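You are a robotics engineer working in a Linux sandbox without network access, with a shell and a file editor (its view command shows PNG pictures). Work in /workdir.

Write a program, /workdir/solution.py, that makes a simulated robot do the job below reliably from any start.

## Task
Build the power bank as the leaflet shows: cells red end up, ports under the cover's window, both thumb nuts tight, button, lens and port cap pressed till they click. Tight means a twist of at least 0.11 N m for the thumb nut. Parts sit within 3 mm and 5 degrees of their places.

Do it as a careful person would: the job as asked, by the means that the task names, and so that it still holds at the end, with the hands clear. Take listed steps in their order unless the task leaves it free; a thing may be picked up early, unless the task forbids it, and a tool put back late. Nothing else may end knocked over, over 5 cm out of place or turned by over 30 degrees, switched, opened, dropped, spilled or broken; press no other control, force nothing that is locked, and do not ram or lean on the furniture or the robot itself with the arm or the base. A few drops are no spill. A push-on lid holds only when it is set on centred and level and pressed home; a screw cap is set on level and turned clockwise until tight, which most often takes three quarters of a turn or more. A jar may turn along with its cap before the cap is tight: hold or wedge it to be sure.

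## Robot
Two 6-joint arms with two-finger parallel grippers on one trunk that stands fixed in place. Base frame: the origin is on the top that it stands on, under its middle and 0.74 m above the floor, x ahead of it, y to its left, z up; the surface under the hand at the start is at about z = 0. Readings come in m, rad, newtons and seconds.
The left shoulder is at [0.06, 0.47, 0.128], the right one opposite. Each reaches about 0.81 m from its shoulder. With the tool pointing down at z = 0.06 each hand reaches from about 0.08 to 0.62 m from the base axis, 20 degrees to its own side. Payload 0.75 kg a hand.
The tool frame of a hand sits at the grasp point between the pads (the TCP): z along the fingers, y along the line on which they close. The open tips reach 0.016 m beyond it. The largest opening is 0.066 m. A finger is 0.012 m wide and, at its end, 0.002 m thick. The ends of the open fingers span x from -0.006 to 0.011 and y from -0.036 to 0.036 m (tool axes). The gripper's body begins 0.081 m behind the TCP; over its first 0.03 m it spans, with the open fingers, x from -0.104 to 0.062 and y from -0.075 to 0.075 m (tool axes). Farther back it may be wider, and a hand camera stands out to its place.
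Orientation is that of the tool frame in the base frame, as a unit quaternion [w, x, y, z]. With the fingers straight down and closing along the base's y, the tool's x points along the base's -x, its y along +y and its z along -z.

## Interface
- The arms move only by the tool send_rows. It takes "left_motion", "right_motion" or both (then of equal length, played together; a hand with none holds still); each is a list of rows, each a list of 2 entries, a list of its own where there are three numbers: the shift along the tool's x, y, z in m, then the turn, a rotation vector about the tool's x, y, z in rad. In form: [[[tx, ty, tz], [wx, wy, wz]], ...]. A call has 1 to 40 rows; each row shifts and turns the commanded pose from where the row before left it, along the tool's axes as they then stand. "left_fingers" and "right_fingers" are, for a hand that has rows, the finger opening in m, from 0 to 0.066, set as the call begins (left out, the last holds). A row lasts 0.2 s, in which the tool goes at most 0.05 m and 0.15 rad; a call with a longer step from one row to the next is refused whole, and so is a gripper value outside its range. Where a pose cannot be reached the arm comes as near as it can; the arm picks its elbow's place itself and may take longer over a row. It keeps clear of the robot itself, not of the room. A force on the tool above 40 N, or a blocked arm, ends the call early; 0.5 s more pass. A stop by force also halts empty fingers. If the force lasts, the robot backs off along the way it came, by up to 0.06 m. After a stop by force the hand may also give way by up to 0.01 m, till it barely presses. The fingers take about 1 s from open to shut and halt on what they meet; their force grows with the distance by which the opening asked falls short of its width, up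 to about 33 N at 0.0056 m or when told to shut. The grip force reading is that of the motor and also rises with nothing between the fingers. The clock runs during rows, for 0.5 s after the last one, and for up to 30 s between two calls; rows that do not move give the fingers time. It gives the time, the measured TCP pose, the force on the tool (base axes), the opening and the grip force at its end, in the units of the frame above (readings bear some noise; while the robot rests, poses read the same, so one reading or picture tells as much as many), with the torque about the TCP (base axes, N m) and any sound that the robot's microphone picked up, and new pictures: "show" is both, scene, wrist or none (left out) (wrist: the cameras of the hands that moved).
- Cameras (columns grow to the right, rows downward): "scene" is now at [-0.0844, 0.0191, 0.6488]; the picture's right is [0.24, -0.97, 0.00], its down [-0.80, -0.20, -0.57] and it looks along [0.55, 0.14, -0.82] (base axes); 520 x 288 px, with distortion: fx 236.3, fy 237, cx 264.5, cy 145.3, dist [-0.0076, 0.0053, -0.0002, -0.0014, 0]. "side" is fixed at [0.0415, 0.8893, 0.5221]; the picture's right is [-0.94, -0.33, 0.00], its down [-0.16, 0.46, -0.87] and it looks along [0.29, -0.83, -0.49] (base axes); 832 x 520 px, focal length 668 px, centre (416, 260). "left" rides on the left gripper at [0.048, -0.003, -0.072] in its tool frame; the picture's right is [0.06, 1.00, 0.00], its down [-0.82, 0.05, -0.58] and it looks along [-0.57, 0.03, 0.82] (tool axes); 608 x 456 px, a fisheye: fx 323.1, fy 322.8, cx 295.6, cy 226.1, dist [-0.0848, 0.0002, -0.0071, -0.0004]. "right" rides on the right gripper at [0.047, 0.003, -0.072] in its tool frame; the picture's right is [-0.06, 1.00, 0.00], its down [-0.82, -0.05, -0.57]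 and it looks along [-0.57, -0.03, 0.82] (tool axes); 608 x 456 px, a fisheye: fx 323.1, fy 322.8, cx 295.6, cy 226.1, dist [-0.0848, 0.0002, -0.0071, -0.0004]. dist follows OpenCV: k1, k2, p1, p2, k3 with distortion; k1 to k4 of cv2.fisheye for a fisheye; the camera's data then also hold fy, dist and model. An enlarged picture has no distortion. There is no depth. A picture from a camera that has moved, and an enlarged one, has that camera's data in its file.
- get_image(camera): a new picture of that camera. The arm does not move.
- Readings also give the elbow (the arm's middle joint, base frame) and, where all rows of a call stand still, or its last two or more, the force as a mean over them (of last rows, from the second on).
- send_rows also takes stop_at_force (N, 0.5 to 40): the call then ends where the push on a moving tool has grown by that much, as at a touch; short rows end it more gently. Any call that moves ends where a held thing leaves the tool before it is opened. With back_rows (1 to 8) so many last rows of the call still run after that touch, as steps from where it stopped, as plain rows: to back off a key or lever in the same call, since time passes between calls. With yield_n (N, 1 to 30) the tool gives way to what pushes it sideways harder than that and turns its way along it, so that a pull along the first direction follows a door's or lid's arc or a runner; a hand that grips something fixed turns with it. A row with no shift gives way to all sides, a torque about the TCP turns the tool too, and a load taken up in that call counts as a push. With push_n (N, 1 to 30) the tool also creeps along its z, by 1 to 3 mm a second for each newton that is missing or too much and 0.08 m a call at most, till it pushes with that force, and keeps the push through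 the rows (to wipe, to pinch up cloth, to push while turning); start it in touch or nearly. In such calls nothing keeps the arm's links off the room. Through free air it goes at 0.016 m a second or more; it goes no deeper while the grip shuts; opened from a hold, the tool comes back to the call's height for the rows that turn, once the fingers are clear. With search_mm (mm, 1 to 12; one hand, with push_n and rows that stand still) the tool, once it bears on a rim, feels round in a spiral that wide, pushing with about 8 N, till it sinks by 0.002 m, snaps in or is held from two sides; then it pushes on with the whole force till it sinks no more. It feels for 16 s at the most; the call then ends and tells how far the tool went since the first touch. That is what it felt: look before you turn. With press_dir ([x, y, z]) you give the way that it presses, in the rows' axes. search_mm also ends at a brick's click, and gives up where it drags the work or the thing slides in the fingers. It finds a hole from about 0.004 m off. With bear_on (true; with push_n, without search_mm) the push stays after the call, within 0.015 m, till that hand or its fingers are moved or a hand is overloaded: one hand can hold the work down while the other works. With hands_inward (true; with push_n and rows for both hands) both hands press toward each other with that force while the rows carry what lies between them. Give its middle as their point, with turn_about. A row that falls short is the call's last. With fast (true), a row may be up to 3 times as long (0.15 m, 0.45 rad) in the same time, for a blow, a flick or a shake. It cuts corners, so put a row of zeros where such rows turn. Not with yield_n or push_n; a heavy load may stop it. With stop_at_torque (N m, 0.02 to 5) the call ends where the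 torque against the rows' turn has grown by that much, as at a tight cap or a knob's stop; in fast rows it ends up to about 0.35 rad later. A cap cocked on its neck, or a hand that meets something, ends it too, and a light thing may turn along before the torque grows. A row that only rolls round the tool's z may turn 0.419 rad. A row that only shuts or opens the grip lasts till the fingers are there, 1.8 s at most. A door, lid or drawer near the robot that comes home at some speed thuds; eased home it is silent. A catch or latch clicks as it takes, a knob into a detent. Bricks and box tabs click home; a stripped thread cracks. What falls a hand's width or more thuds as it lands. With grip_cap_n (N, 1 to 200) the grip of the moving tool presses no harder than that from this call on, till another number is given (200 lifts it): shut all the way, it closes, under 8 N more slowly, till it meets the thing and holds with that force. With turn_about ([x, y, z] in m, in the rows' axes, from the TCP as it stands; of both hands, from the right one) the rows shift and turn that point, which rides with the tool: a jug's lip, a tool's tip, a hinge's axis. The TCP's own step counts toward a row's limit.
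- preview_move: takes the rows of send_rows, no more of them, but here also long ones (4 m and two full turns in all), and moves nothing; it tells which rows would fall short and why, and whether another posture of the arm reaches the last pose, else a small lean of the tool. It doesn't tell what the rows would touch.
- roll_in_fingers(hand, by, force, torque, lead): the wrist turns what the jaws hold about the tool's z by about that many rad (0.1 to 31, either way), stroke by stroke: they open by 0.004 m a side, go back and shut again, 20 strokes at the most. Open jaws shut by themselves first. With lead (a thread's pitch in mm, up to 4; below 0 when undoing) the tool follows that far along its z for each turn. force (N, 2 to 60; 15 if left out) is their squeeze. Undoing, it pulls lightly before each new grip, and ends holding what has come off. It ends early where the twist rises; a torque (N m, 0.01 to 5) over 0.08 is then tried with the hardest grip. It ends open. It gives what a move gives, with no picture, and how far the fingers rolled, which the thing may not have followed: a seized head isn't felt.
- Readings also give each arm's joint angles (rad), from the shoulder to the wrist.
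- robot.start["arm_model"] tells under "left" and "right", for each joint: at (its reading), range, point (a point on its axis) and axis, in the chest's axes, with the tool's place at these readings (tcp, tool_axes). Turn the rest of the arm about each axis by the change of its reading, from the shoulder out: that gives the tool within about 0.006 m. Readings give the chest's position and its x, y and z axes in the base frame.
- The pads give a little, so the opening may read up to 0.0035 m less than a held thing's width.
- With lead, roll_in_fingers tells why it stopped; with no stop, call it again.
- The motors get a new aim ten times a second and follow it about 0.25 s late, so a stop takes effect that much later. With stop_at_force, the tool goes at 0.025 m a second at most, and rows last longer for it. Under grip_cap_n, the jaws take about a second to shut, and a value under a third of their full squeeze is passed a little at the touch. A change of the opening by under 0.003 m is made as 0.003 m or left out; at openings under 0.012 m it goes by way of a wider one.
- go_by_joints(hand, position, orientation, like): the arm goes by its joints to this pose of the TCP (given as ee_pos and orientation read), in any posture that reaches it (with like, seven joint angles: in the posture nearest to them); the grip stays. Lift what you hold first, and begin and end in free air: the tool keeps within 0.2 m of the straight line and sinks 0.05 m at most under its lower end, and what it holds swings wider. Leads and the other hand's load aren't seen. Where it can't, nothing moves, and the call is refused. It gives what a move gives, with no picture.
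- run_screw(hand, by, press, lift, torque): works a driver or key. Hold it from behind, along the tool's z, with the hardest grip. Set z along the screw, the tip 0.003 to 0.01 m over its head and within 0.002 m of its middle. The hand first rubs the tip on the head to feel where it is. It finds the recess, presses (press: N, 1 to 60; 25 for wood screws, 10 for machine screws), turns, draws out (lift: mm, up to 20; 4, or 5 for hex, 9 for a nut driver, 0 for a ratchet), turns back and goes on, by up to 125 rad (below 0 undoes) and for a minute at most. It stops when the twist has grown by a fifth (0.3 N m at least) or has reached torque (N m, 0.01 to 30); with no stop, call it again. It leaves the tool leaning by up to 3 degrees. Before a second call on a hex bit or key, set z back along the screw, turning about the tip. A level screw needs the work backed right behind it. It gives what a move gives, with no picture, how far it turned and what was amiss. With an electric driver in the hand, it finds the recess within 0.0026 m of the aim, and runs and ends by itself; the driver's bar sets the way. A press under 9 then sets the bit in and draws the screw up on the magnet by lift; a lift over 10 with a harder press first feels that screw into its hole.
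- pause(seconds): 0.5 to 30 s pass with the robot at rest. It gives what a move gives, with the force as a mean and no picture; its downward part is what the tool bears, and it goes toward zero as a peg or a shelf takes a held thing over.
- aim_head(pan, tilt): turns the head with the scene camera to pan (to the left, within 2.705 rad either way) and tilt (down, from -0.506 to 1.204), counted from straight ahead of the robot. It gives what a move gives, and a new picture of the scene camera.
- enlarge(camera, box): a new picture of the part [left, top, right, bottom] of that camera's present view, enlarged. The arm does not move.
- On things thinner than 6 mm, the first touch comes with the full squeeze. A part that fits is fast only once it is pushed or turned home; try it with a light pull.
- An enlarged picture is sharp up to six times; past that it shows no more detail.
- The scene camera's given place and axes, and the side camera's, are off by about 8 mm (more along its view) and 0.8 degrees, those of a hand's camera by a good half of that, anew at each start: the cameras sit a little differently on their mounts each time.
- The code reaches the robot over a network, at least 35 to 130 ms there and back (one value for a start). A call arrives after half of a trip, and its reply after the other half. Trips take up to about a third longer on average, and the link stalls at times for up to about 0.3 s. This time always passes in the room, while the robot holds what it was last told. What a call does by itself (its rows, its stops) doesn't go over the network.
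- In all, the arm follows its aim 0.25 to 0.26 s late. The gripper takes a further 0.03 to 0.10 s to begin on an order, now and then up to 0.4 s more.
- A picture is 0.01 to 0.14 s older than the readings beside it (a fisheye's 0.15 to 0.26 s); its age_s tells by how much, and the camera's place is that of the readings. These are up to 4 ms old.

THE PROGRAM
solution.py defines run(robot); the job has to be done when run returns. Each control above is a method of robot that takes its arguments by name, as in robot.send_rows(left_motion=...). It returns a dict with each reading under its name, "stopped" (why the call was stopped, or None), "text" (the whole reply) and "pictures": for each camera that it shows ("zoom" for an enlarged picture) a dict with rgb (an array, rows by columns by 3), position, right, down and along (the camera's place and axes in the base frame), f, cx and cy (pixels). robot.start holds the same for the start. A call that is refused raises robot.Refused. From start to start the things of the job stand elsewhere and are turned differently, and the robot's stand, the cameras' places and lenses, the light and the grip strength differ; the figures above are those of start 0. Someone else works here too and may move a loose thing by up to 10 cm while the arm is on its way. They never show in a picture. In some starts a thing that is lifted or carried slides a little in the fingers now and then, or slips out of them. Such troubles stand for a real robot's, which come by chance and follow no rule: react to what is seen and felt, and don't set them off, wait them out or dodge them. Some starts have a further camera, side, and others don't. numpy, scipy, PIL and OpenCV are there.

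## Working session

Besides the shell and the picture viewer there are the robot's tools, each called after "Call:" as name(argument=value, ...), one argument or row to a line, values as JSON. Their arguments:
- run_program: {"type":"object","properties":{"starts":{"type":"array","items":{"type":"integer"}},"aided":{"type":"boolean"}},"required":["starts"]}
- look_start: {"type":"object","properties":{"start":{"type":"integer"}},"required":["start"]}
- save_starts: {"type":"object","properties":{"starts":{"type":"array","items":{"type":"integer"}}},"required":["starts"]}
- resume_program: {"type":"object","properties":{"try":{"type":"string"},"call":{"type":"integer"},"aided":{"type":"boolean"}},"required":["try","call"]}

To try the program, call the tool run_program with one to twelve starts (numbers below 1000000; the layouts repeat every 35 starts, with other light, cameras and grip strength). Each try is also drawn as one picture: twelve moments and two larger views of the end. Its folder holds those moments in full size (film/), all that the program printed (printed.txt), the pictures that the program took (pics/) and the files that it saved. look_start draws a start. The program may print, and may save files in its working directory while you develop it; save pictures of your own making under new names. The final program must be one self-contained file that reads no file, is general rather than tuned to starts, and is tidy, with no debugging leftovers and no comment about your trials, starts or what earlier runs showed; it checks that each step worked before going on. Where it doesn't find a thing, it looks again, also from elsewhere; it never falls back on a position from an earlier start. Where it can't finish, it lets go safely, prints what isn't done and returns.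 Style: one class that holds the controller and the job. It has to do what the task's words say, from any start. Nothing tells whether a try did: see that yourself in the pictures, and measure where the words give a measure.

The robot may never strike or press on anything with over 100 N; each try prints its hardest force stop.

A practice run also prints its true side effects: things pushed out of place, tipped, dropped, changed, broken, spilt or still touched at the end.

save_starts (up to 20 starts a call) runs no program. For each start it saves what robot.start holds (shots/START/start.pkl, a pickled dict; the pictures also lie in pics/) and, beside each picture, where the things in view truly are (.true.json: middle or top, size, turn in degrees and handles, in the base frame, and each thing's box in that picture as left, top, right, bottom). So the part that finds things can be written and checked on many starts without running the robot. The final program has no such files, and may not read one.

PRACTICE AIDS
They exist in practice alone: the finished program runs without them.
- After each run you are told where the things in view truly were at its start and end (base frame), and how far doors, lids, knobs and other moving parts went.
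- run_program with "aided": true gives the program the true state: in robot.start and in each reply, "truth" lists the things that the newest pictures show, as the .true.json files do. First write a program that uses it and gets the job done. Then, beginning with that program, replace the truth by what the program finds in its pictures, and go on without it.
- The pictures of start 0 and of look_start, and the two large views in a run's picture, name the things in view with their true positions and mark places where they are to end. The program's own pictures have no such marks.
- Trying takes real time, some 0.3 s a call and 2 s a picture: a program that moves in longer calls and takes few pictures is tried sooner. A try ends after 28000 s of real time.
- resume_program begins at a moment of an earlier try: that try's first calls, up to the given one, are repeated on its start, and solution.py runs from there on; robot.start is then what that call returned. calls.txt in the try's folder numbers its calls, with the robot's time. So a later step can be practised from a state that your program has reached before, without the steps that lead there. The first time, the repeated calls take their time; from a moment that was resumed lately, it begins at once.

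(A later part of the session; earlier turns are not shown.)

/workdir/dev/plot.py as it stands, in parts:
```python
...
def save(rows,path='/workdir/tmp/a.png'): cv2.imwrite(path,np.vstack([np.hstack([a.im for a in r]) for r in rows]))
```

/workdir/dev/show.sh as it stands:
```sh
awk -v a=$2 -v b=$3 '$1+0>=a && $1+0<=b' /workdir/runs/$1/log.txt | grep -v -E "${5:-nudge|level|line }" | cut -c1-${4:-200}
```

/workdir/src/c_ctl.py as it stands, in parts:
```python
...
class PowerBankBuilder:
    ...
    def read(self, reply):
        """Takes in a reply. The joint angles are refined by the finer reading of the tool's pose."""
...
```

Call:
run_program(
  starts=[100,101,102,103,104,105,106,77,78,79,80,81],
)

```text
start 100: the program ran to its end; ended at 1758 s after 1072 calls; force stops 0; side effects: none; picture: runs/053_start100/film.png
truly, at the start (base frame, m): cell cage middle [0.418, 0.27, 0.028], turned -90.0 degrees; cell middle [0.218, 0.469, 0.041], turned 42.0 degrees; cell middle [0.248, 0.39, 0.041], turned -90.0 degrees; cell middle [0.248, 0.34, 0.041], turned -90.0 degrees; cell middle [0.22, 0.257, 0.041], turned -13.0 degrees; cell middle [0.348, 0.479, 0.041], turned 121.0 degrees; cell middle [0.3, 0.39, 0.041], turned -90.0 degrees; cell middle [0.3, 0.34, 0.041], turned -90.0 degrees; cell middle [0.316, 0.273, 0.041], turned 43.0 degrees; contact plate middle [0.251, 0.01, 0.022], turned -90.0 degrees; spacer middle [0.32, -0.125, 0.014], turned -120.0 degrees; spacer middle [0.245, -0.12, 0.014], turned 92.0 degrees; charger board middle [0.331, 0.01, 0.026], turned -90.0 degrees; orange case middle [0.422, 0.367, 0.054], turned -171.0 degrees; top cover middle [0.418, 0.01, 0.026], turned -90.0 degrees; thumb nut middle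 [0.197, -0.086, 0.009], turned -88.0 degrees
truly, at the end (base frame, m): cell cage middle [0.308, 0.17, 0.036], turned -91.0 degrees; cell middle [0.298, 0.202, 0.048], turned -151.0 degrees; cell middle [0.319, 0.18, 0.048], turned -155.0 degrees; cell middle [0.297, 0.138, 0.048], turned -87.0 degrees; cell middle [0.318, 0.138, 0.048], turned -82.0 degrees; cell middle [0.318, 0.159, 0.048], turned 33.0 degrees; cell middle [0.319, 0.201, 0.048], turned -125.0 degrees; cell middle [0.297, 0.159, 0.048], turned -118.0 degrees; cell middle [0.297, 0.18, 0.048], turned 54.0 degrees; contact plate middle [0.308, 0.17, 0.083], turned -91.0 degrees; spacer middle [0.307, 0.118, 0.091], turned -156.0 degrees; spacer middle [0.309, 0.222, 0.091], turned -106.0 degrees; charger board middle [0.307, 0.17, 0.103], turned -91.0 degrees; orange case middle [0.307, 0.17, 0.062], turned 89.0 degrees; top cover middle [0.308, 0.169, 0.113], turned -91.0 degrees; thumb nut middle [0.307, 0.118, 0.119], turned -110.0 degrees
876 stage 17 MISHAP it is no longer where it was seen
The power bank is built.
fitted 20 cpu 107.4 clock 1758 calls 1072

start 101: the program ran to its end; ended at 1829 s after 1109 calls; force stops 0; side effects: none; picture: runs/053_start101/film.png
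truly, at the start (base frame, m): cell cage middle [0.437, 0.27, 0.028], turned 13.0 degrees; cell middle [0.263, 0.476, 0.041], turned 44.0 degrees; cell middle [0.248, 0.39, 0.041], turned -90.0 degrees; cell middle [0.248, 0.34, 0.041], turned -90.0 degrees; cell middle [0.248, 0.29, 0.041], turned -90.0 degrees; cell middle [0.3, 0.44, 0.041], turned -90.0 degrees; cell middle [0.3, 0.39, 0.041], turned -90.0 degrees; cell middle [0.3, 0.34, 0.041], turned -90.0 degrees; cell middle [0.3, 0.29, 0.041], turned -90.0 degrees; contact plate middle [0.251, 0.01, 0.022], turned -90.0 degrees; spacer middle [0.199, -0.074, 0.006], turned 97.0 degrees; spacer middle [0.299, -0.131, 0.014], turned -139.0 degrees; charger board middle [0.331, 0.01, 0.026], turned -90.0 degrees; orange case middle [0.39, 0.358, 0.054], turned 2.0 degrees; top cover middle [0.418, 0.01, 0.026], turned -90.0 degrees; thumb nut middle [0.245, -0.126, 0.015], turned 97.0 degrees
truly, at the end (base frame, m): cell cage middle [0.308, 0.17, 0.036], turned -90.0 degrees; cell middle [0.319, 0.181, 0.048], turned -47.0 degrees; cell middle [0.319, 0.202, 0.048], turned -136.0 degrees; cell middle [0.298, 0.138, 0.048], turned -82.0 degrees; cell middle [0.319, 0.138, 0.048], turned -167.0 degrees; cell middle [0.319, 0.16, 0.048], turned -169.0 degrees; cell middle [0.298, 0.159, 0.048], turned -117.0 degrees; cell middle [0.297, 0.202, 0.048], turned -29.0 degrees; cell middle [0.298, 0.18, 0.048], turned -106.0 degrees; contact plate middle [0.308, 0.17, 0.083], turned -90.0 degrees; spacer middle [0.309, 0.222, 0.091], turned 51.0 degrees; spacer middle [0.308, 0.118, 0.091], turned -112.0 degrees; charger board middle [0.308, 0.17, 0.103], turned -91.0 degrees; orange case middle [0.308, 0.17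, 0.062], turned -90.0 degrees; top cover middle [0.308, 0.17, 0.113], turned -90.0 degrees; thumb nut middle [0.309, 0.222, 0.119], turned 44.0 degrees
The power bank is built.
fitted 20 cpu 75.0 clock 1829 calls 1109

start 102: the program ran to its end; ended at 1717 s after 1067 calls; force stops 0; side effects: none; picture: runs/053_start102/film.png
truly, at the start (base frame, m): cell cage middle [0.418, 0.27, 0.028], turned -90.0 degrees; cell middle [0.224, 0.521, 0.009], turned 0.0 degrees; cell middle [0.248, 0.39, 0.041], turned -90.0 degrees; cell middle [0.248, 0.34, 0.041], turned -90.0 degrees; cell middle [0.248, 0.29, 0.041], turned -90.0 degrees; cell middle [0.3, 0.44, 0.041], turned -90.0 degrees; cell middle [0.3, 0.39, 0.041], turned -90.0 degrees; cell middle [0.3, 0.34, 0.041], turned -90.0 degrees; cell middle [0.3, 0.29, 0.041], turned -90.0 degrees; contact plate middle [0.251, 0.01, 0.022], turned -90.0 degrees; spacer middle [0.263, -0.158, 0.006], turned -32.0 degrees; spacer middle [0.25, -0.118, 0.014], turned -138.0 degrees; charger board middle [0.331, 0.01, 0.026], turned -90.0 degrees; orange case middle [0.4, 0.393, 0.054], turned 167.0 degrees; top cover middle [0.418, 0.01, 0.026], turned -90.0 degrees; thumb nut middle [0.305, -0.149, 0.008], turned 52.0 degrees
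truly, at the end (base frame, m): cell cage middle [0.308, 0.169, 0.036], turned -91.0 degrees; cell middle [0.297, 0.202, 0.048], turned 115.0 degrees; cell middle [0.318, 0.138, 0.048], turned 179.0 degrees; cell middle [0.318, 0.201, 0.048], turned -119.0 degrees; cell middle [0.318, 0.18, 0.048], turned -125.0 degrees; cell middle [0.318, 0.159, 0.048], turned -171.0 degrees; cell middle [0.297, 0.138, 0.048], turned -96.0 degrees; cell middle [0.297, 0.159, 0.048], turned -101.0 degrees; cell middle [0.297, 0.18, 0.048], turned 2.0 degrees; contact plate middle [0.308, 0.169, 0.083], turned -91.0 degrees; spacer middle [0.307, 0.117, 0.091], turned -51.0 degrees; spacer middle [0.309, 0.221, 0.091], turned 24.0 degrees; charger board middle [0.308, 0.169, 0.103], turned -91.0 degrees; orange case middle [0.308, 0.17, 0.062], turned 89.0 degrees; top cover middle [0.308, 0.17, 0.113], turned -91.0 degrees; thumb nut middle [0.307, 0.118, 0.119], turned -17.0 degrees
251 stage 2 JAM
293 stage 3 JAM
The power bank is built.
fitted 20 cpu 60.6 clock 1717 calls 1067

start 103: the program ran to its end; ended at 1780 s after 1088 calls; force stops 0; side effects: none; picture: runs/053_start103/film.png
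truly, at the start (base frame, m): cell cage middle [0.418, 0.27, 0.028], turned -90.0 degrees; cell middle [0.24, 0.468, 0.041], turned -42.0 degrees; cell middle [0.248, 0.39, 0.041], turned -90.0 degrees; cell middle [0.248, 0.34, 0.041], turned -90.0 degrees; cell middle [0.248, 0.29, 0.041], turned -90.0 degrees; cell middle [0.345, 0.462, 0.041], turned -35.0 degrees; cell middle [0.3, 0.39, 0.041], turned -90.0 degrees; cell middle [0.325, 0.346, 0.041], turned -49.0 degrees; cell middle [0.293, 0.26, 0.041], turned 71.0 degrees; contact plate middle [0.251, 0.01, 0.022], turned -90.0 degrees; spacer middle [0.274, -0.16, 0.006], turned 106.0 degrees; spacer middle [0.234, -0.114, 0.014], turned 172.0 degrees; charger board middle [0.331, 0.01, 0.026], turned -90.0 degrees; orange case middle [0.413, 0.405, 0.054], turned -90.0 degrees; top cover middle [0.418, 0.01, 0.026], turned -90.0 degrees; thumb nut middle [0.333, -0.092, 0.015], turned -90.0 degrees
truly, at the end (base frame, m): cell cage middle [0.308, 0.17, 0.036], turned -91.0 degrees; cell middle [0.297, 0.138, 0.048], turned -105.0 degrees; cell middle [0.297, 0.159, 0.048], turned -103.0 degrees; cell middle [0.318, 0.159, 0.048], turned -134.0 degrees; cell middle [0.319, 0.201, 0.048], turned 51.0 degrees; cell middle [0.319, 0.18, 0.048], turned -166.0 degrees; cell middle [0.318, 0.137, 0.048], turned -145.0 degrees; cell middle [0.297, 0.202, 0.048], turned -179.0 degrees; contact plate middle [0.308, 0.17, 0.083], turned -91.0 degrees; spacer middle [0.307, 0.117, 0.091], turned 83.0 degrees; spacer middle [0.308, 0.221, 0.091], turned -22.0 degrees; charger board middle [0.307, 0.17, 0.103], turned -91.0 degrees; orange case middle [0.308, 0.169, 0.062], turned -91.0 degrees; top cover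 middle [0.308, 0.17, 0.113], turned -91.0 degrees; thumb nut middle [0.309, 0.221, 0.119], turned -99.0 degrees; thumb nut middle [0.307, 0.117, 0.119], turned -138.0 degrees
864 stage 17 MISHAP it is no longer where it was seen
The power bank is built.
fitted 20 cpu 66.7 clock 1780 calls 1088

start 104: the program ran to its end; ended at 1715 s after 1057 calls; force stops 0; side effects: none; picture: runs/053_start104/film.png
truly, at the start (base frame, m): cell cage middle [0.434, 0.318, 0.028], turned -71.0 degrees; cell middle [0.221, 0.576, 0.009], turned 179.0 degrees; cell middle [0.248, 0.44, 0.041], turned -90.0 degrees; cell middle [0.219, 0.379, 0.041], turned -40.0 degrees; cell middle [0.248, 0.34, 0.041], turned -90.0 degrees; cell middle [0.36, 0.49, 0.041], turned -90.0 degrees; cell middle [0.3, 0.44, 0.041], turned -90.0 degrees; cell middle [0.3, 0.39, 0.041], turned -90.0 degrees; cell middle [0.332, 0.332, 0.041], turned -126.0 degrees; contact plate middle [0.251, 0.06, 0.022], turned -90.0 degrees; spacer middle [0.271, -0.098, 0.006], turned 0.0 degrees; spacer middle [0.233, -0.054, 0.014], turned 90.0 degrees; charger board middle [0.331, 0.06, 0.026], turned -90.0 degrees; orange case middle [0.413, 0.455, 0.054], turned -90.0 degrees; top cover middle [0.418, 0.06, 0.026], turned -90.0 degrees; thumb nut middle [0.308, -0.072, 0.015], turned -93.0 degrees
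truly, at the end (base frame, m): cell cage middle [0.308, 0.219, 0.036], turned -91.0 degrees; cell middle [0.298, 0.252, 0.048], turned 5.0 degrees; cell middle [0.319, 0.251, 0.048], turned -138.0 degrees; cell middle [0.319, 0.187, 0.048], turned -130.0 degrees; cell middle [0.298, 0.187, 0.048], turned -80.0 degrees; cell middle [0.297, 0.209, 0.048], turned -135.0 degrees; cell middle [0.319, 0.23, 0.048], turned -169.0 degrees; cell middle [0.319, 0.209, 0.048], turned -169.0 degrees; cell middle [0.298, 0.23, 0.048], turned -134.0 degrees; contact plate middle [0.308, 0.219, 0.083], turned -91.0 degrees; spacer middle [0.309, 0.271, 0.091], turned -84.0 degrees; charger board middle [0.309, 0.22, 0.103], turned -91.0 degrees; orange case middle [0.308, 0.219, 0.062], turned -91.0 degrees; top cover middle [0.308, 0.219, 0.113], turned -91.0 degrees; thumb nut middle [0.309, 0.271, 0.119], turned -128.0 degrees; thumb nut middle [0.308, 0.167, 0.119], turned -161.0 degrees
669 stage 15 MISHAP it is no longer where it was seen
The power bank is built.
fitted 20 cpu 74.5 clock 1715 calls 1057

start 105: the program ran to its end; ended at 1764 s after 1052 calls; force stops 0; side effects: none; picture: runs/053_start105/film.png
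truly, at the start (base frame, m): cell cage middle [0.456, 0.183, 0.028], turned -122.0 degrees; cell middle [0.264, 0.478, 0.041], turned 172.0 degrees; cell middle [0.248, 0.39, 0.041], turned -90.0 degrees; cell middle [0.248, 0.34, 0.041], turned -90.0 degrees; cell middle [0.248, 0.29, 0.041], turned -90.0 degrees; cell middle [0.3, 0.44, 0.041], turned -90.0 degrees; cell middle [0.3, 0.39, 0.041], turned -90.0 degrees; cell middle [0.3, 0.34, 0.041], turned -90.0 degrees; cell middle [0.3, 0.29, 0.041], turned -90.0 degrees; contact plate middle [0.251, 0.01, 0.022], turned -90.0 degrees; spacer middle [0.325, -0.149, 0.006], turned -97.0 degrees; spacer middle [0.215, -0.084, 0.014], turned 175.0 degrees; charger board middle [0.331, 0.01, 0.026], turned -90.0 degrees; orange case middle [0.413, 0.405, 0.054], turned -90.0 degrees; top cover middle [0.418, 0.01, 0.026], turned -90.0 degrees; thumb nut middle [0.241, -0.15, 0.009], turned -64.0 degrees
truly, at the end (base frame, m): cell cage middle [0.308, 0.17, 0.036], turned -91.0 degrees; cell middle [0.297, 0.138, 0.049], turned 144.0 degrees; cell middle [0.318, 0.138, 0.049], turned 169.0 degrees; cell middle [0.297, 0.159, 0.049], turned -103.0 degrees; cell middle [0.298, 0.202, 0.049], turned 11.0 degrees; cell middle [0.319, 0.201, 0.049], turned -144.0 degrees; cell middle [0.319, 0.18, 0.049], turned -172.0 degrees; cell middle [0.319, 0.159, 0.049], turned -147.0 degrees; cell middle [0.298, 0.18, 0.049], turned 11.0 degrees; contact plate middle [0.309, 0.17, 0.083], turned -91.0 degrees; spacer middle [0.308, 0.118, 0.091], turned -151.0 degrees; spacer middle [0.309, 0.222, 0.091], turned -42.0 degrees; charger board middle [0.308, 0.17, 0.103], turned -91.0 degrees; orange case middle [0.308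, 0.17, 0.062], turned -91.0 degrees; top cover middle [0.308, 0.17, 0.113], turned -91.0 degrees; thumb nut middle [0.308, 0.118, 0.119], turned 175.0 degrees
403 stage 8 MISHAP it slipped out of the fingers
The power bank is built.
fitted 20 cpu 102.1 clock 1764 calls 1052

start 106: the program ran to its end; ended at 1579 s after 974 calls; force stops 0; side effects: none; picture: runs/053_start106/film.png
truly, at the start (base frame, m): cell cage middle [0.454, 0.25, 0.028], turned 118.0 degrees; cell middle [0.229, 0.468, 0.041], turned -143.0 degrees; cell middle [0.248, 0.39, 0.041], turned -90.0 degrees; cell middle [0.248, 0.34, 0.041], turned -90.0 degrees; cell middle [0.248, 0.29, 0.041], turned -90.0 degrees; cell middle [0.3, 0.44, 0.041], turned -90.0 degrees; cell middle [0.3, 0.39, 0.041], turned -90.0 degrees; cell middle [0.3, 0.34, 0.041], turned -90.0 degrees; cell middle [0.3, 0.29, 0.041], turned -90.0 degrees; contact plate middle [0.251, 0.01, 0.022], turned -90.0 degrees; spacer middle [0.212, -0.12, 0.014], turned 58.0 degrees; spacer middle [0.26, -0.106, 0.014], turned -40.0 degrees; charger board middle [0.331, 0.01, 0.026], turned -90.0 degrees; orange case middle [0.413, 0.405, 0.054], turned -90.0 degrees; top cover middle [0.418, 0.01, 0.026], turned -90.0 degrees; thumb nut middle [0.308, -0.15, 0.007], turned -61.0 degrees
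truly, at the end (base frame, m): cell cage middle [0.308, 0.169, 0.036], turned -91.0 degrees; cell middle [0.298, 0.201, 0.048], turned -87.0 degrees; cell middle [0.319, 0.137, 0.048], turned 175.0 degrees; cell middle [0.297, 0.138, 0.048], turned -80.0 degrees; cell middle [0.298, 0.159, 0.048], turned -101.0 degrees; cell middle [0.319, 0.159, 0.048], turned -168.0 degrees; cell middle [0.319, 0.18, 0.048], turned -161.0 degrees; cell middle [0.319, 0.201, 0.048], turned -124.0 degrees; cell middle [0.298, 0.18, 0.048], turned -88.0 degrees; contact plate middle [0.309, 0.17, 0.083], turned -91.0 degrees; spacer middle [0.308, 0.117, 0.091], turned 41.0 degrees; spacer middle [0.309, 0.221, 0.091], turned 110.0 degrees; charger board middle [0.309, 0.169, 0.103], turned -91.0 degrees; orange case middle [0.308, 0.169, 0.062], turned -91.0 degrees; top cover middle [0.308, 0.169, 0.113], turned -91.0 degrees; thumb nut middle [0.308, 0.117, 0.119], turned -165.0 degrees
The power bank is built.
fitted 20 cpu 52.1 clock 1579 calls 974

start 77: the program ran to its end; ended at 1635 s after 993 calls; force stops 0; side effects: none; picture: runs/053_start77/film.png
truly, at the start (base frame, m): cell cage middle [0.442, 0.265, 0.028], turned -77.0 degrees; cell middle [0.278, 0.477, 0.041], turned -171.0 degrees; cell middle [0.248, 0.39, 0.041], turned -90.0 degrees; cell middle [0.248, 0.34, 0.041], turned -90.0 degrees; cell middle [0.248, 0.29, 0.041], turned -90.0 degrees; cell middle [0.3, 0.44, 0.041], turned -90.0 degrees; cell middle [0.3, 0.39, 0.041], turned -90.0 degrees; cell middle [0.3, 0.34, 0.041], turned -90.0 degrees; cell middle [0.321, 0.285, 0.041], turned -159.0 degrees; contact plate middle [0.251, 0.01, 0.022], turned -90.0 degrees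; spacer middle [0.24, -0.15, 0.006], turned 0.0 degrees; spacer middle [0.312, -0.12, 0.014], turned -169.0 degrees; charger board middle [0.331, 0.01, 0.026], turned -90.0 degrees; orange case middle [0.413, 0.405, 0.054], turned -90.0 degrees; top cover middle [0.418, 0.01, 0.026], turned -90.0 degrees; thumb nut middle [0.254, -0.074, 0.015], turned 12.0 degrees
truly, at the end (base frame, m): cell cage middle [0.308, 0.171, 0.036], turned -90.0 degrees; cell middle [0.318, 0.182, 0.048], turned -145.0 degrees; cell middle [0.319, 0.203, 0.048], turned -120.0 degrees; cell middle [0.297, 0.161, 0.048], turned -124.0 degrees; cell middle [0.297, 0.182, 0.048], turned -96.0 degrees; cell middle [0.318, 0.161, 0.048], turned -152.0 degrees; cell middle [0.297, 0.203, 0.048], turned -65.0 degrees; contact plate middle [0.308, 0.172, 0.083], turned -91.0 degrees; spacer middle [0.307, 0.12, 0.091], turned 40.0 degrees; spacer middle [0.308, 0.224, 0.091], turned -22.0 degrees; charger board middle [0.307, 0.171, 0.103], turned -91.0 degrees; orange case middle [0.307, 0.172, 0.062], turned -91.0 degrees; top cover middle [0.308, 0.172, 0.113], turned -90.0 degrees; thumb nut middle [0.308, 0.223, 0.119], turned -100.0 degrees; thumb nut middle [0.307, 0.119, 0.119], turned 143.0 degrees; button cap middle [0.308, 0.16, 0.119], turned 26.0 degrees
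The power bank is built.
fitted 20 cpu 70.3 clock 1635 calls 993

start 78: the program ran to its end; ended at 1980 s after 1203 calls; force stops 0; side effects: none; picture: runs/053_start78/film.png
truly, at the start (base frame, m): cell cage middle [0.448, 0.253, 0.028], turned -65.0 degrees; cell middle [0.26, 0.516, 0.041], turned 142.0 degrees; cell middle [0.248, 0.44, 0.041], turned -90.0 degrees; cell middle [0.248, 0.39, 0.041], turned -90.0 degrees; cell middle [0.248, 0.34, 0.041], turned -90.0 degrees; cell middle [0.3, 0.49, 0.041], turned -90.0 degrees; cell middle [0.332, 0.442, 0.041], turned 93.0 degrees; cell middle [0.3, 0.39, 0.041], turned -90.0 degrees; cell middle [0.3, 0.34, 0.041], turned -90.0 degrees; contact plate middle [0.251, 0.06, 0.022], turned -90.0 degrees; spacer middle [0.275, -0.097, 0.006], turned 125.0 degrees; spacer middle [0.238, -0.105, 0.006], turned -176.0 degrees; charger board middle [0.331, 0.06, 0.026], turned -90.0 degrees; orange case middle [0.413, 0.455, 0.054], turned -90.0 degrees; top cover middle [0.418, 0.06, 0.026], turned -90.0 degrees; thumb nut middle [0.336, -0.075, 0.015], turned -62.0 degrees
truly, at the end (base frame, m): cell cage middle [0.307, 0.221, 0.036], turned 89.0 degrees; cell middle [0.318, 0.252, 0.048], turned 61.0 degrees; cell middle [0.317, 0.189, 0.048], turned 161.0 degrees; cell middle [0.296, 0.189, 0.048], turned -110.0 degrees; cell middle [0.296, 0.21, 0.048], turned -101.0 degrees; cell middle [0.318, 0.231, 0.048], turned 172.0 degrees; cell middle [0.317, 0.21, 0.048], turned 11.0 degrees; cell middle [0.296, 0.232, 0.048], turned -7.0 degrees; cell middle [0.297, 0.253, 0.048], turned 4.0 degrees; contact plate middle [0.308, 0.221, 0.083], turned -91.0 degrees; spacer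 middle [0.307, 0.168, 0.091], turned 79.0 degrees; spacer middle [0.308, 0.272, 0.091], turned 3.0 degrees; charger board middle [0.307, 0.221, 0.103], turned -91.0 degrees; orange case middle [0.307, 0.221, 0.062], turned -91.0 degrees; top cover middle [0.308, 0.22, 0.113], turned -91.0 degrees; thumb nut middle [0.308, 0.273, 0.119], turned -87.0 degrees
306 stage 4 JAM
320 stage 4 JAM
450 stage 8 MISHAP it slipped out of the fingers
1101 stage 19 MISHAP it is no longer where it was seen
The power bank is built.
fitted 20 cpu 105.1 clock 1980 calls 1203

start 79: the program ran to its end; ended at 1905 s after 1123 calls; force stops 0; side effects: none; picture: runs/053_start79/film.png
truly, at the start (base frame, m): cell cage middle [0.418, 0.22, 0.028], turned -90.0 degrees; cell middle [0.248, 0.39, 0.041], turned -90.0 degrees; cell middle [0.248, 0.34, 0.041], turned -90.0 degrees; cell middle [0.248, 0.29, 0.041], turned -90.0 degrees; cell middle [0.248, 0.24, 0.041], turned -90.0 degrees; cell middle [0.3, 0.39, 0.041], turned -90.0 degrees; cell middle [0.331, 0.341, 0.041], turned 103.0 degrees; cell middle [0.3, 0.29, 0.041], turned -90.0 degrees; cell middle [0.3, 0.24, 0.041], turned -90.0 degrees; contact plate middle [0.251, -0.04, 0.022], turned -90.0 degrees; spacer middle [0.316, -0.197, 0.006], turned 180.0 degrees; spacer middle [0.277, -0.197, 0.006], turned 174.0 degrees; charger board middle [0.331, -0.04, 0.026], turned -90.0 degrees; orange case middle [0.421, 0.346, 0.054], turned -1.0 degrees; top cover middle [0.418, -0.04, 0.026], turned -90.0 degrees; thumb nut middle [0.214, -0.136, 0.015], turned 7.0 degrees
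truly, at the end (base frame, m): cell cage middle [0.308, 0.12, 0.036], turned -90.0 degrees; cell middle [0.318, 0.152, 0.048], turned -137.0 degrees; cell middle [0.297, 0.088, 0.048], turned -86.0 degrees; cell middle [0.297, 0.13, 0.048], turned -69.0 degrees; cell middle [0.319, 0.131, 0.048], turned -131.0 degrees; cell middle [0.297, 0.109, 0.048], turned -123.0 degrees; cell middle [0.297, 0.152, 0.048], turned 163.0 degrees; cell middle [0.319, 0.109, 0.048], turned -146.0 degrees; cell middle [0.318, 0.088, 0.048], turned -169.0 degrees; contact plate middle [0.308, 0.12, 0.083], turned -90.0 degrees; spacer middle [0.308, 0.172, 0.091], turned -102.0 degrees; spacer middle [0.307, 0.068, 0.091], turned 112.0 degrees; charger board middle [0.308, 0.12, 0.103], turned -90.0 degrees; orange case middle [0.307, 0.12, 0.062], turned -90.0 degrees; top cover middle [0.308, 0.119, 0.113], turned -90.0 degrees; thumb nut middle [0.308, 0.172, 0.119], turned -61.0 degrees
278 stage 3 JAM
447 stage 8 JAM
The power bank is built.
fitted 20 cpu 108.0 clock 1904 calls 1123

start 80: the program ran to its end; ended at 1665 s after 965 calls; force stops 0; side effects: none; picture: runs/053_start80/film.png
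truly, at the start (base frame, m): cell cage middle [0.425, 0.313, 0.028], turned 38.0 degrees; cell middle [0.21, 0.522, 0.041], turned 124.0 degrees; cell middle [0.248, 0.44, 0.041], turned -90.0 degrees; cell middle [0.248, 0.39, 0.041], turned -90.0 degrees; cell middle [0.248, 0.34, 0.041], turned -90.0 degrees; cell middle [0.275, 0.488, 0.041], turned 136.0 degrees; cell middle [0.3, 0.44, 0.041], turned -90.0 degrees; cell middle [0.3, 0.39, 0.041], turned -90.0 degrees; cell middle [0.3, 0.34, 0.041], turned -90.0 degrees; contact plate middle [0.251, 0.06, 0.022], turned -90.0 degrees; spacer middle [0.33, -0.1, 0.006], turned -122.0 degrees; spacer middle [0.305, -0.053, 0.014], turned -59.0 degrees; charger board middle [0.331, 0.06, 0.026], turned -90.0 degrees; orange case middle [0.413, 0.455, 0.054], turned -90.0 degrees; top cover middle [0.418, 0.06, 0.026], turned -90.0 degrees; thumb nut middle [0.224, -0.103, 0.009], turned -2.0 degrees
truly, at the end (base frame, m): cell cage middle [0.308, 0.221, 0.036], turned 89.0 degrees; cell middle [0.297, 0.253, 0.048], turned -41.0 degrees; cell middle [0.297, 0.232, 0.048], turned -113.0 degrees; cell middle [0.318, 0.21, 0.048], turned -162.0 degrees; cell middle [0.297, 0.189, 0.048], turned -87.0 degrees; cell middle [0.319, 0.252, 0.048], turned 77.0 degrees; cell middle [0.318, 0.231, 0.048], turned -171.0 degrees; cell middle [0.318, 0.189, 0.048], turned 167.0 degrees; cell middle [0.297, 0.21, 0.048], turned -117.0 degrees; contact plate middle [0.308, 0.221, 0.083], turned -91.0 degrees; spacer middle [0.307, 0.168, 0.091], turned -159.0 degrees; spacer middle [0.309, 0.273, 0.091], turned 47.0 degrees; charger board middle [0.307, 0.221, 0.103], turned -91.0 degrees; orange case middle [0.308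, 0.221, 0.062], turned -91.0 degrees; top cover middle [0.308, 0.221, 0.113], turned -91.0 degrees; thumb nut middle [0.307, 0.168, 0.119], turned 176.0 degrees
242 stage 2 JAM
The power bank is built.
fitted 20 cpu 73.8 clock 1665 calls 965

start 81: the program ran to its end; ended at 1772 s after 1093 calls; force stops 0; side effects: none; picture: runs/053_start81/film.png
truly, at the start (base frame, m): cell cage middle [0.456, 0.28, 0.028], turned -91.0 degrees; cell middle [0.222, 0.46, 0.041], turned 5.0 degrees; cell middle [0.248, 0.39, 0.041], turned -90.0 degrees; cell middle [0.248, 0.34, 0.041], turned -90.0 degrees; cell middle [0.248, 0.29, 0.041], turned -90.0 degrees; cell middle [0.3, 0.44, 0.041], turned -90.0 degrees; cell middle [0.3, 0.39, 0.041], turned -90.0 degrees; cell middle [0.3, 0.34, 0.041], turned -90.0 degrees; cell middle [0.327, 0.288, 0.041], turned -17.0 degrees; contact plate middle [0.251, 0.01, 0.022], turned -90.0 degrees; spacer middle [0.217, -0.077, 0.014], turned 161.0 degrees; spacer middle [0.324, -0.122, 0.014], turned 55.0 degrees; charger board middle [0.331, 0.01, 0.026], turned -90.0 degrees; orange case middle [0.413, 0.405, 0.054], turned -90.0 degrees; top cover middle [0.418, 0.01, 0.026], turned -90.0 degrees; thumb nut middle [0.291, -0.122, 0.015], turned 169.0 degrees
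truly, at the end (base frame, m): cell cage middle [0.308, 0.169, 0.036], turned -91.0 degrees; cell middle [0.319, 0.18, 0.048], turned -78.0 degrees; cell middle [0.319, 0.201, 0.048], turned -130.0 degrees; cell middle [0.297, 0.138, 0.048], turned -88.0 degrees; cell middle [0.297, 0.18, 0.048], turned -85.0 degrees; cell middle [0.318, 0.137, 0.048], turned 160.0 degrees; cell middle [0.319, 0.159, 0.048], turned -164.0 degrees; cell middle [0.297, 0.159, 0.048], turned -106.0 degrees; cell middle [0.298, 0.201, 0.048], turned 71.0 degrees; contact plate middle [0.308, 0.169, 0.083], turned -91.0 degrees; spacer middle [0.309, 0.221, 0.091], turned 57.0 degrees; spacer middle [0.307, 0.117, 0.091], turned 58.0 degrees; charger board middle [0.308, 0.169, 0.103], turned -91.0 degrees; orange case middle [0.307, 0.169, 0.062], turned -91.0 degrees; top cover middle [0.307, 0.17, 0.113], turned -91.0 degrees; thumb nut middle [0.309, 0.221, 0.119], turned 84.0 degrees
391 stage 7 JAM
994 stage 19 MISHAP the fingers did not close on it
The power bank is built.
fitted 20 cpu 59.9 clock 1772 calls 1093
```

```bash
cd /workdir; cat > dev/ends.py <<'E'
import sys,glob,re
from PIL import Image,ImageDraw
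runs=sorted(glob.glob(f'/workdir/runs/{sys.argv[1]}_start*'));W=230;cols=6
sheet=Image.new('RGB',(W*cols,W*2*((len(runs)+cols-1)//cols)))
for i,r in enumerate(runs):
    zs=sorted((int(p.split('/')[-1].split('_')[0]),p) for p in glob.glob(r+'/pics/*_zoom.png'))
    log=open(r+'/log.txt').read()
    for j,k in enumerate(('cell','port cap')):
        n=int(re.findall(rf'^(\d+) inspect {k}',log,re.M)[-1]);p=[p for m,p in zs if m<=n][-1]
        im=Image.open(p).convert('RGB').resize((W,W));ImageDraw.Draw(im).text((3,3),r.split('start')[-1],fill='yellow')
        sheet.paste(im,(i%cols*W,(i//cols*2+j)*W))
    print(r.split('/')[-1],log.count("heard': 'snap'"),set(re.findall(r"TEXT \{'heard': ([^}]*)\}",log)))
sheet.save('/workdir/tmp/a.jpg',quality=88)
E
python3 dev/ends.py 053; grep -n -B14 "MISHAP" runs/053_start81/log.txt | grep -v nudge | cut -c1-200
```

```text
053_start100 3 {"'snap'"}
053_start101 3 {"'snap'"}
053_start102 3 {"'snap'"}
053_start103 3 {"'snap'"}
053_start104 3 {"'snap'"}
053_start105 3 {"'snap'"}
053_start106 3 {"'snap'"}
053_start77 3 {"'snap'"}
053_start78 3 {"'snap'"}
053_start79 3 {"'snap'"}
053_start80 3 {"'snap'"}
053_start81 3 {"'snap'"}
724-982 line 3 [ 0.68 -0.33  0.03] 7.5
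726-983 line 4 [-0.3  -0.34  0.02] 2.1
728-984 set [  1.    -2.63   6.8  -24.19  -3.46   3.54] [-1.   1.8  8.5]
729-986   level [np.float64(4.1)]
730-986 PLAN left port cap fit 4.1 alpha 16 [290.96 -52.32  14.79] [307.1  189.09 109.64] tilts 16 16
731-990 measure port cap [-2.52  2.32 -0.   -0.04 -0.05 25.02] 0.6 0.57
733-992 line 0 [-0.12  0.56  0.  ] -0.5
735-993 at grip [ 3.15 -2.2  -7.37 20.41  1.33  6.6 ]
736-994 shut 0.0 [ 3.   -2.42 -5.85 18.82  1.69  6.53]
737:994 MISHAP the fingers did not close on it
```

View /workdir/tmp/a.jpg

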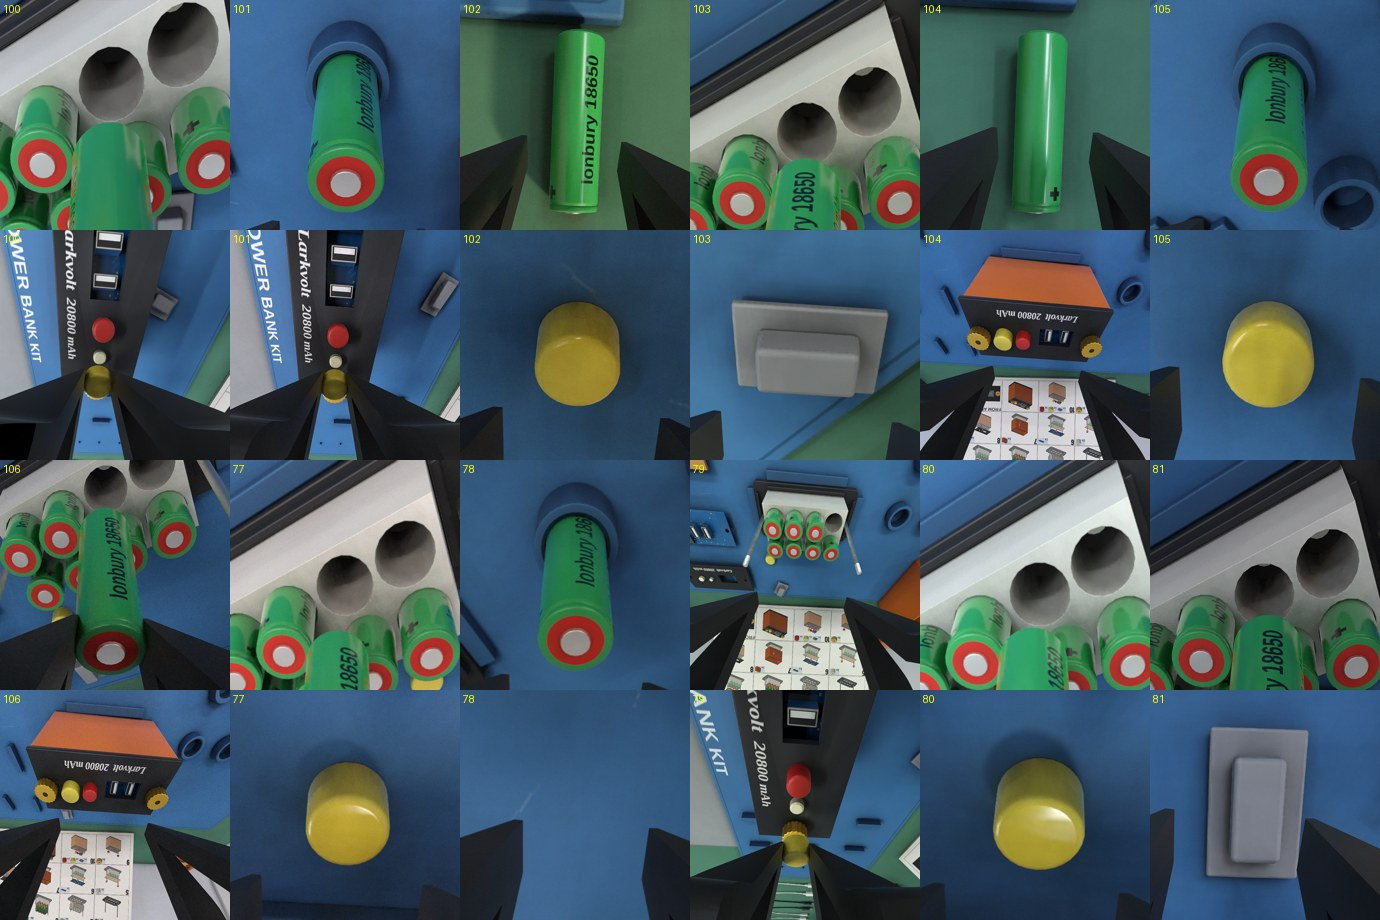

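```bash
cd /workdir; bash dev/show.sh 053_start81 960 1075 230 "xxxx" | cut -c1-230 | head -70
```

```text
963 stack [ -1.25   1.09   0.64  -0.06  -0.14 -20.05] 0.8 187
963 inspect lens [ 0.84 -0.12 -1.27 -4.51  0.22 -0.76] 1.0
963   level [np.float64(-5.5)]
963   level [np.float64(4.2)]
963 PLAN left port cap shift 4.2 alpha 24 [375.62 177.22   8.  ] [290. -50.   8.] tilts 24 24
967 measure port cap [  0.27  -0.71  -0.12  -0.18   0.72 -10.66] 0.93 1.0
969    nudge [0. 0. 0. 0. 0. 0.] [ 0.81 -0.8  -3.87  1.41  3.6   3.  ]
969 line 0 [ 1.37 -0.53  0.  ] -1.6
970    nudge [ 0.   -0.    0.    2.31  6.51  0.  ] [ 0.37  0.01 -1.57 -1.24 10.48  1.72]
970 line 1 [0.04 0.74 0.  ] -0.4
971    nudge [ 0.   41.04  0.    0.    0.    0.  ] [ 0.3  41.07  5.62  3.77 -6.09  0.73]
971 at grip [-0.25  0.07  1.72  0.54 -7.55 -3.27]
972 shut 0.023 [-0.25  0.15  1.62  0.46 -7.32 -3.17]
977 held port cap [   0.97   -1.15    4.49 -395.27 -235.67   -4.32] 0.98 from plan [   0.51    0.26    5.87    9.47 -460.09   -5.7 ]
979    nudge [0. 0. 0. 0. 0. 0.] [-1.32  0.5   8.04  0.23  8.03  1.38]
979 line 0 [-1.54  4.07  0.03] -2.8
980    nudge [  0.    -0.     0.     1.04 -19.68   0.  ] [ -0.46   0.57  -5.05   0.18 -24.59  -1.  ]
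980 line 1 [ 1.22 -1.63  0.03] -2.1
981    nudge [ 0.   -0.    0.    2.07  9.05  0.  ] [-0.11 -0.32 16.92  1.86  2.35 -0.76]
981 line 2 [-0.54  1.51  0.02] -6.7
982    nudge [  0.   -11.94   0.     0.51  -7.17   0.  ] [  0.29 -21.86  -6.7   -2.44  -4.38   0.91]
982 line 3 [ 0.68 -0.33  0.03] 7.5
983    nudge [ 0.   13.42  0.    2.19  2.7   0.  ] [ 0.15  9.43  0.33  3.79  1.48 -2.  ]
983 line 4 [-0.3  -0.34  0.02] 2.1
984    nudge [ 0.   33.02  0.    0.    0.    0.  ] [ -0.38  27.52 -14.32  -0.32   6.08  -0.18]
984 set [  1.    -2.63   6.8  -24.19  -3.46   3.54] [-1.   1.8  8.5]
986   level [np.float64(4.1)]
986 PLAN left port cap fit 4.1 alpha 16 [290.96 -52.32  14.79] [307.1  189.09 109.64] tilts 16 16
990 measure port cap [-2.52  2.32 -0.   -0.04 -0.05 25.02] 0.6 0.57
992    nudge [0. 0. 0. 0. 0. 0.] [-0.15 -1.62 11.71  0.06 -3.11 -0.02]
992 line 0 [-0.12  0.56  0.  ] -0.5
993    nudge [ 0.   31.12  0.    0.    0.    0.  ] [  2.04  24.99 -15.09  -0.76   5.97   2.45]
993 at grip [ 3.15 -2.2  -7.37 20.41  1.33  6.6 ]
994 shut 0.0 [ 3.   -2.42 -5.85 18.82  1.69  6.53]
994 MISHAP the fingers did not close on it
1042 identify port cap [288.5 -50.5  16. ] ['port t0 y180 z16 0.96 132', 'port t0 y180 z16 0.86 106', 'port t0 y180 z16 0.86 106']
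1042 survey port cap 288 -50 16 y120 t0
1042   level [np.float64(4.7)]
1042 PLAN left port cap fit 4.7 alpha 0 [287.84 -49.88   8.  ] [307.1  189.09 109.64] tilts 0 0
1047 measure port cap [ 0.89 -0.43 -0.17 -2.92  3.93 27.56] 1.0 1.0
1049    nudge [0. 0. 0. 0. 0. 0.] [-0.66 -0.78 -5.61 -3.84  1.38  0.65]
1049 line 0 [1.59 0.12 0.01] 1.3
1050    nudge [0.   0.   0.   7.24 2.47 0.  ] [-0.69  0.14  1.85  7.55  7.34  1.45]
1050 line 1 [-0.24  1.41  0.03] 0.6
1051    nudge [ 0.    0.    0.    1.56 -6.63  0.  ] [-0.03 -0.36 -0.26  3.02 -7.12 -0.21]
1051 line 2 [-0.19 -0.25  0.03] 0.9
1052    nudge [ 0.   33.45  0.    0.    0.    0.  ] [-1.52 29.95  7.31  0.34 -6.67  0.45]
1052 at grip [ 0.57  0.15  0.14 -1.95 -6.77 -8.22]
1053 shut 0.0108 [ 0.69  0.01  0.52 -1.42 -7.05 -8.45]
1058 held port cap [ 0.18  0.18 -0.03 -1.84  1.27 -7.71] 0.82 from plan [ 0.17 -0.43  0.5  -1.84  1.1  -7.73]
1059 stack [ -0.84   0.82   0.55  -0.06  -0.14 -20.42] 1.0 69
1061    nudge [0. 0. 0. 0. 0. 0.] [-0.28 -0.5  -2.13 -3.57  5.09 -4.33]
1061 line 0 [0.5  0.73 0.01] -1.7
1063    nudge [0. 0. 0. 0. 0. 0.] [-3.98 -0.09 -1.13 -0.87  8.25  0.67]
1063 line 0 [-0.37  3.59  0.12] -0.8
1064    nudge [  0.    -0.     0.     9.7  -13.28  -7.84] [  0.33   0.08  -1.79   7.76 -14.07  -9.5 ]
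1064 line 1 [ 0.69 -0.34 -0.06] -0.4
1065    nudge [ 0.   -0.    0.    1.37  3.17  2.16] [ 0.09  0.81 -0.93  0.39 -3.44  2.72]
1065 line 2 [ 1.28 -1.2   0.  ] -0.4
1066    nudge [ 0.   -0.    0.    0.83  7.84 -0.43] [ 2.97 -0.36  0.55 -0.53  7.03  2.61]
1066 line 3 [-0.6  -0.54 -0.01] -0.4
1067    nudge [ 0.   -0.    0.   -3.77  0.08  1.36] [-0.14 -0.21  0.44 -1.48 -0.11 -2.19]
1067 line 4 [-0.39 -0.22 -0.06] -0.5
1068    nudge [ 0.   30.99  0.    0.    0.    0.  ] [-2.94 19.66  0.26  0.02  1.26 -0.12]
1068 in [ 0.13  0.85 -2.83  8.35  6.59  0.09] [-3.5  4.9  6.9]
1069 stir [ 0.46  0.51 -3.   11.04  6.73  2.81] [-2.2  3.1  9.8]
1070 stir [ 0.74  0.1  -3.08  8.46  7.35  0.33] [-2.   2.1  8.8]
1071 stir [ 0.79 -0.1  -3.29  9.1   5.34  0.82] [-0.8 -0.3 14.5]
1071 down [ 0.79 -0.1   0.71  9.1   5.34  0.82] [-0.8 -0.3 14.5] 0.0108
```

```bash
cd /workdir; cat > dev/ends.py <<'E'
"""ends.py RUN: for each try, the close-up with most red rings and the last close-up."""
import sys,glob,cv2,numpy as np
from PIL import Image,ImageDraw
runs=sorted(glob.glob(f'/workdir/runs/{sys.argv[1]}_start*'));W=230;cols=6
sheet=Image.new('RGB',(W*cols,W*2*((len(runs)+cols-1)//cols)))
def rings(p):
    a=np.array(Image.open(p).convert('RGB')).astype(int);m=((a[...,0]>1.7*a[...,1])&(a[...,0]>1.7*a[...,2])&(a[...,0]>70)).astype(np.uint8)
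    cs,h=cv2.findContours(m,cv2.RETR_CCOMP,cv2.CHAIN_APPROX_SIMPLE)
    pts=[c[:,0].mean(0) for c,k in zip(cs,h[0] if h is not None else []) if k[3]>=0 and cv2.contourArea(c)>25]
    return len(pts),pts
for i,r in enumerate(runs):
    zs=[p for _,p in sorted((int(p.split('/')[-1].split('_')[0]),p) for p in glob.glob(r+'/pics/*_zoom.png'))]
    rs=[rings(p) for p in zs];k=max(range(len(zs)),key=lambda k:(min(rs[k][0],8),k))
    for j,p in enumerate((zs[k],zs[-1])):
        im=Image.open(p).convert('RGB');w,h=im.size
        if j==0: c=np.mean(rs[k][1],0);im=im.crop((c[0]-.25*w,c[1]-.25*h,c[0]+.25*w,c[1]+.25*h))
        else: im=im.crop((.12*w,0,.88*w,.76*h))
        im=im.resize((W,W));ImageDraw.Draw(im).text((3,3),r.split('start')[-1],fill='yellow');sheet.paste(im,(i%cols*W,(i//cols*2+j)*W))
    print(r.split('/')[-1],rs[k][0],end='; ')
sheet.save('/workdir/tmp/a.jpg',quality=88)
E
python3 dev/ends.py 053
```

```text
053_start100 8; 053_start101 8; 053_start102 8; 053_start103 8; 053_start104 8; 053_start105 8; 053_start106 8; 053_start77 8; 053_start78 8; 053_start79 8; 053_start80 9; 053_start81 8; 
```

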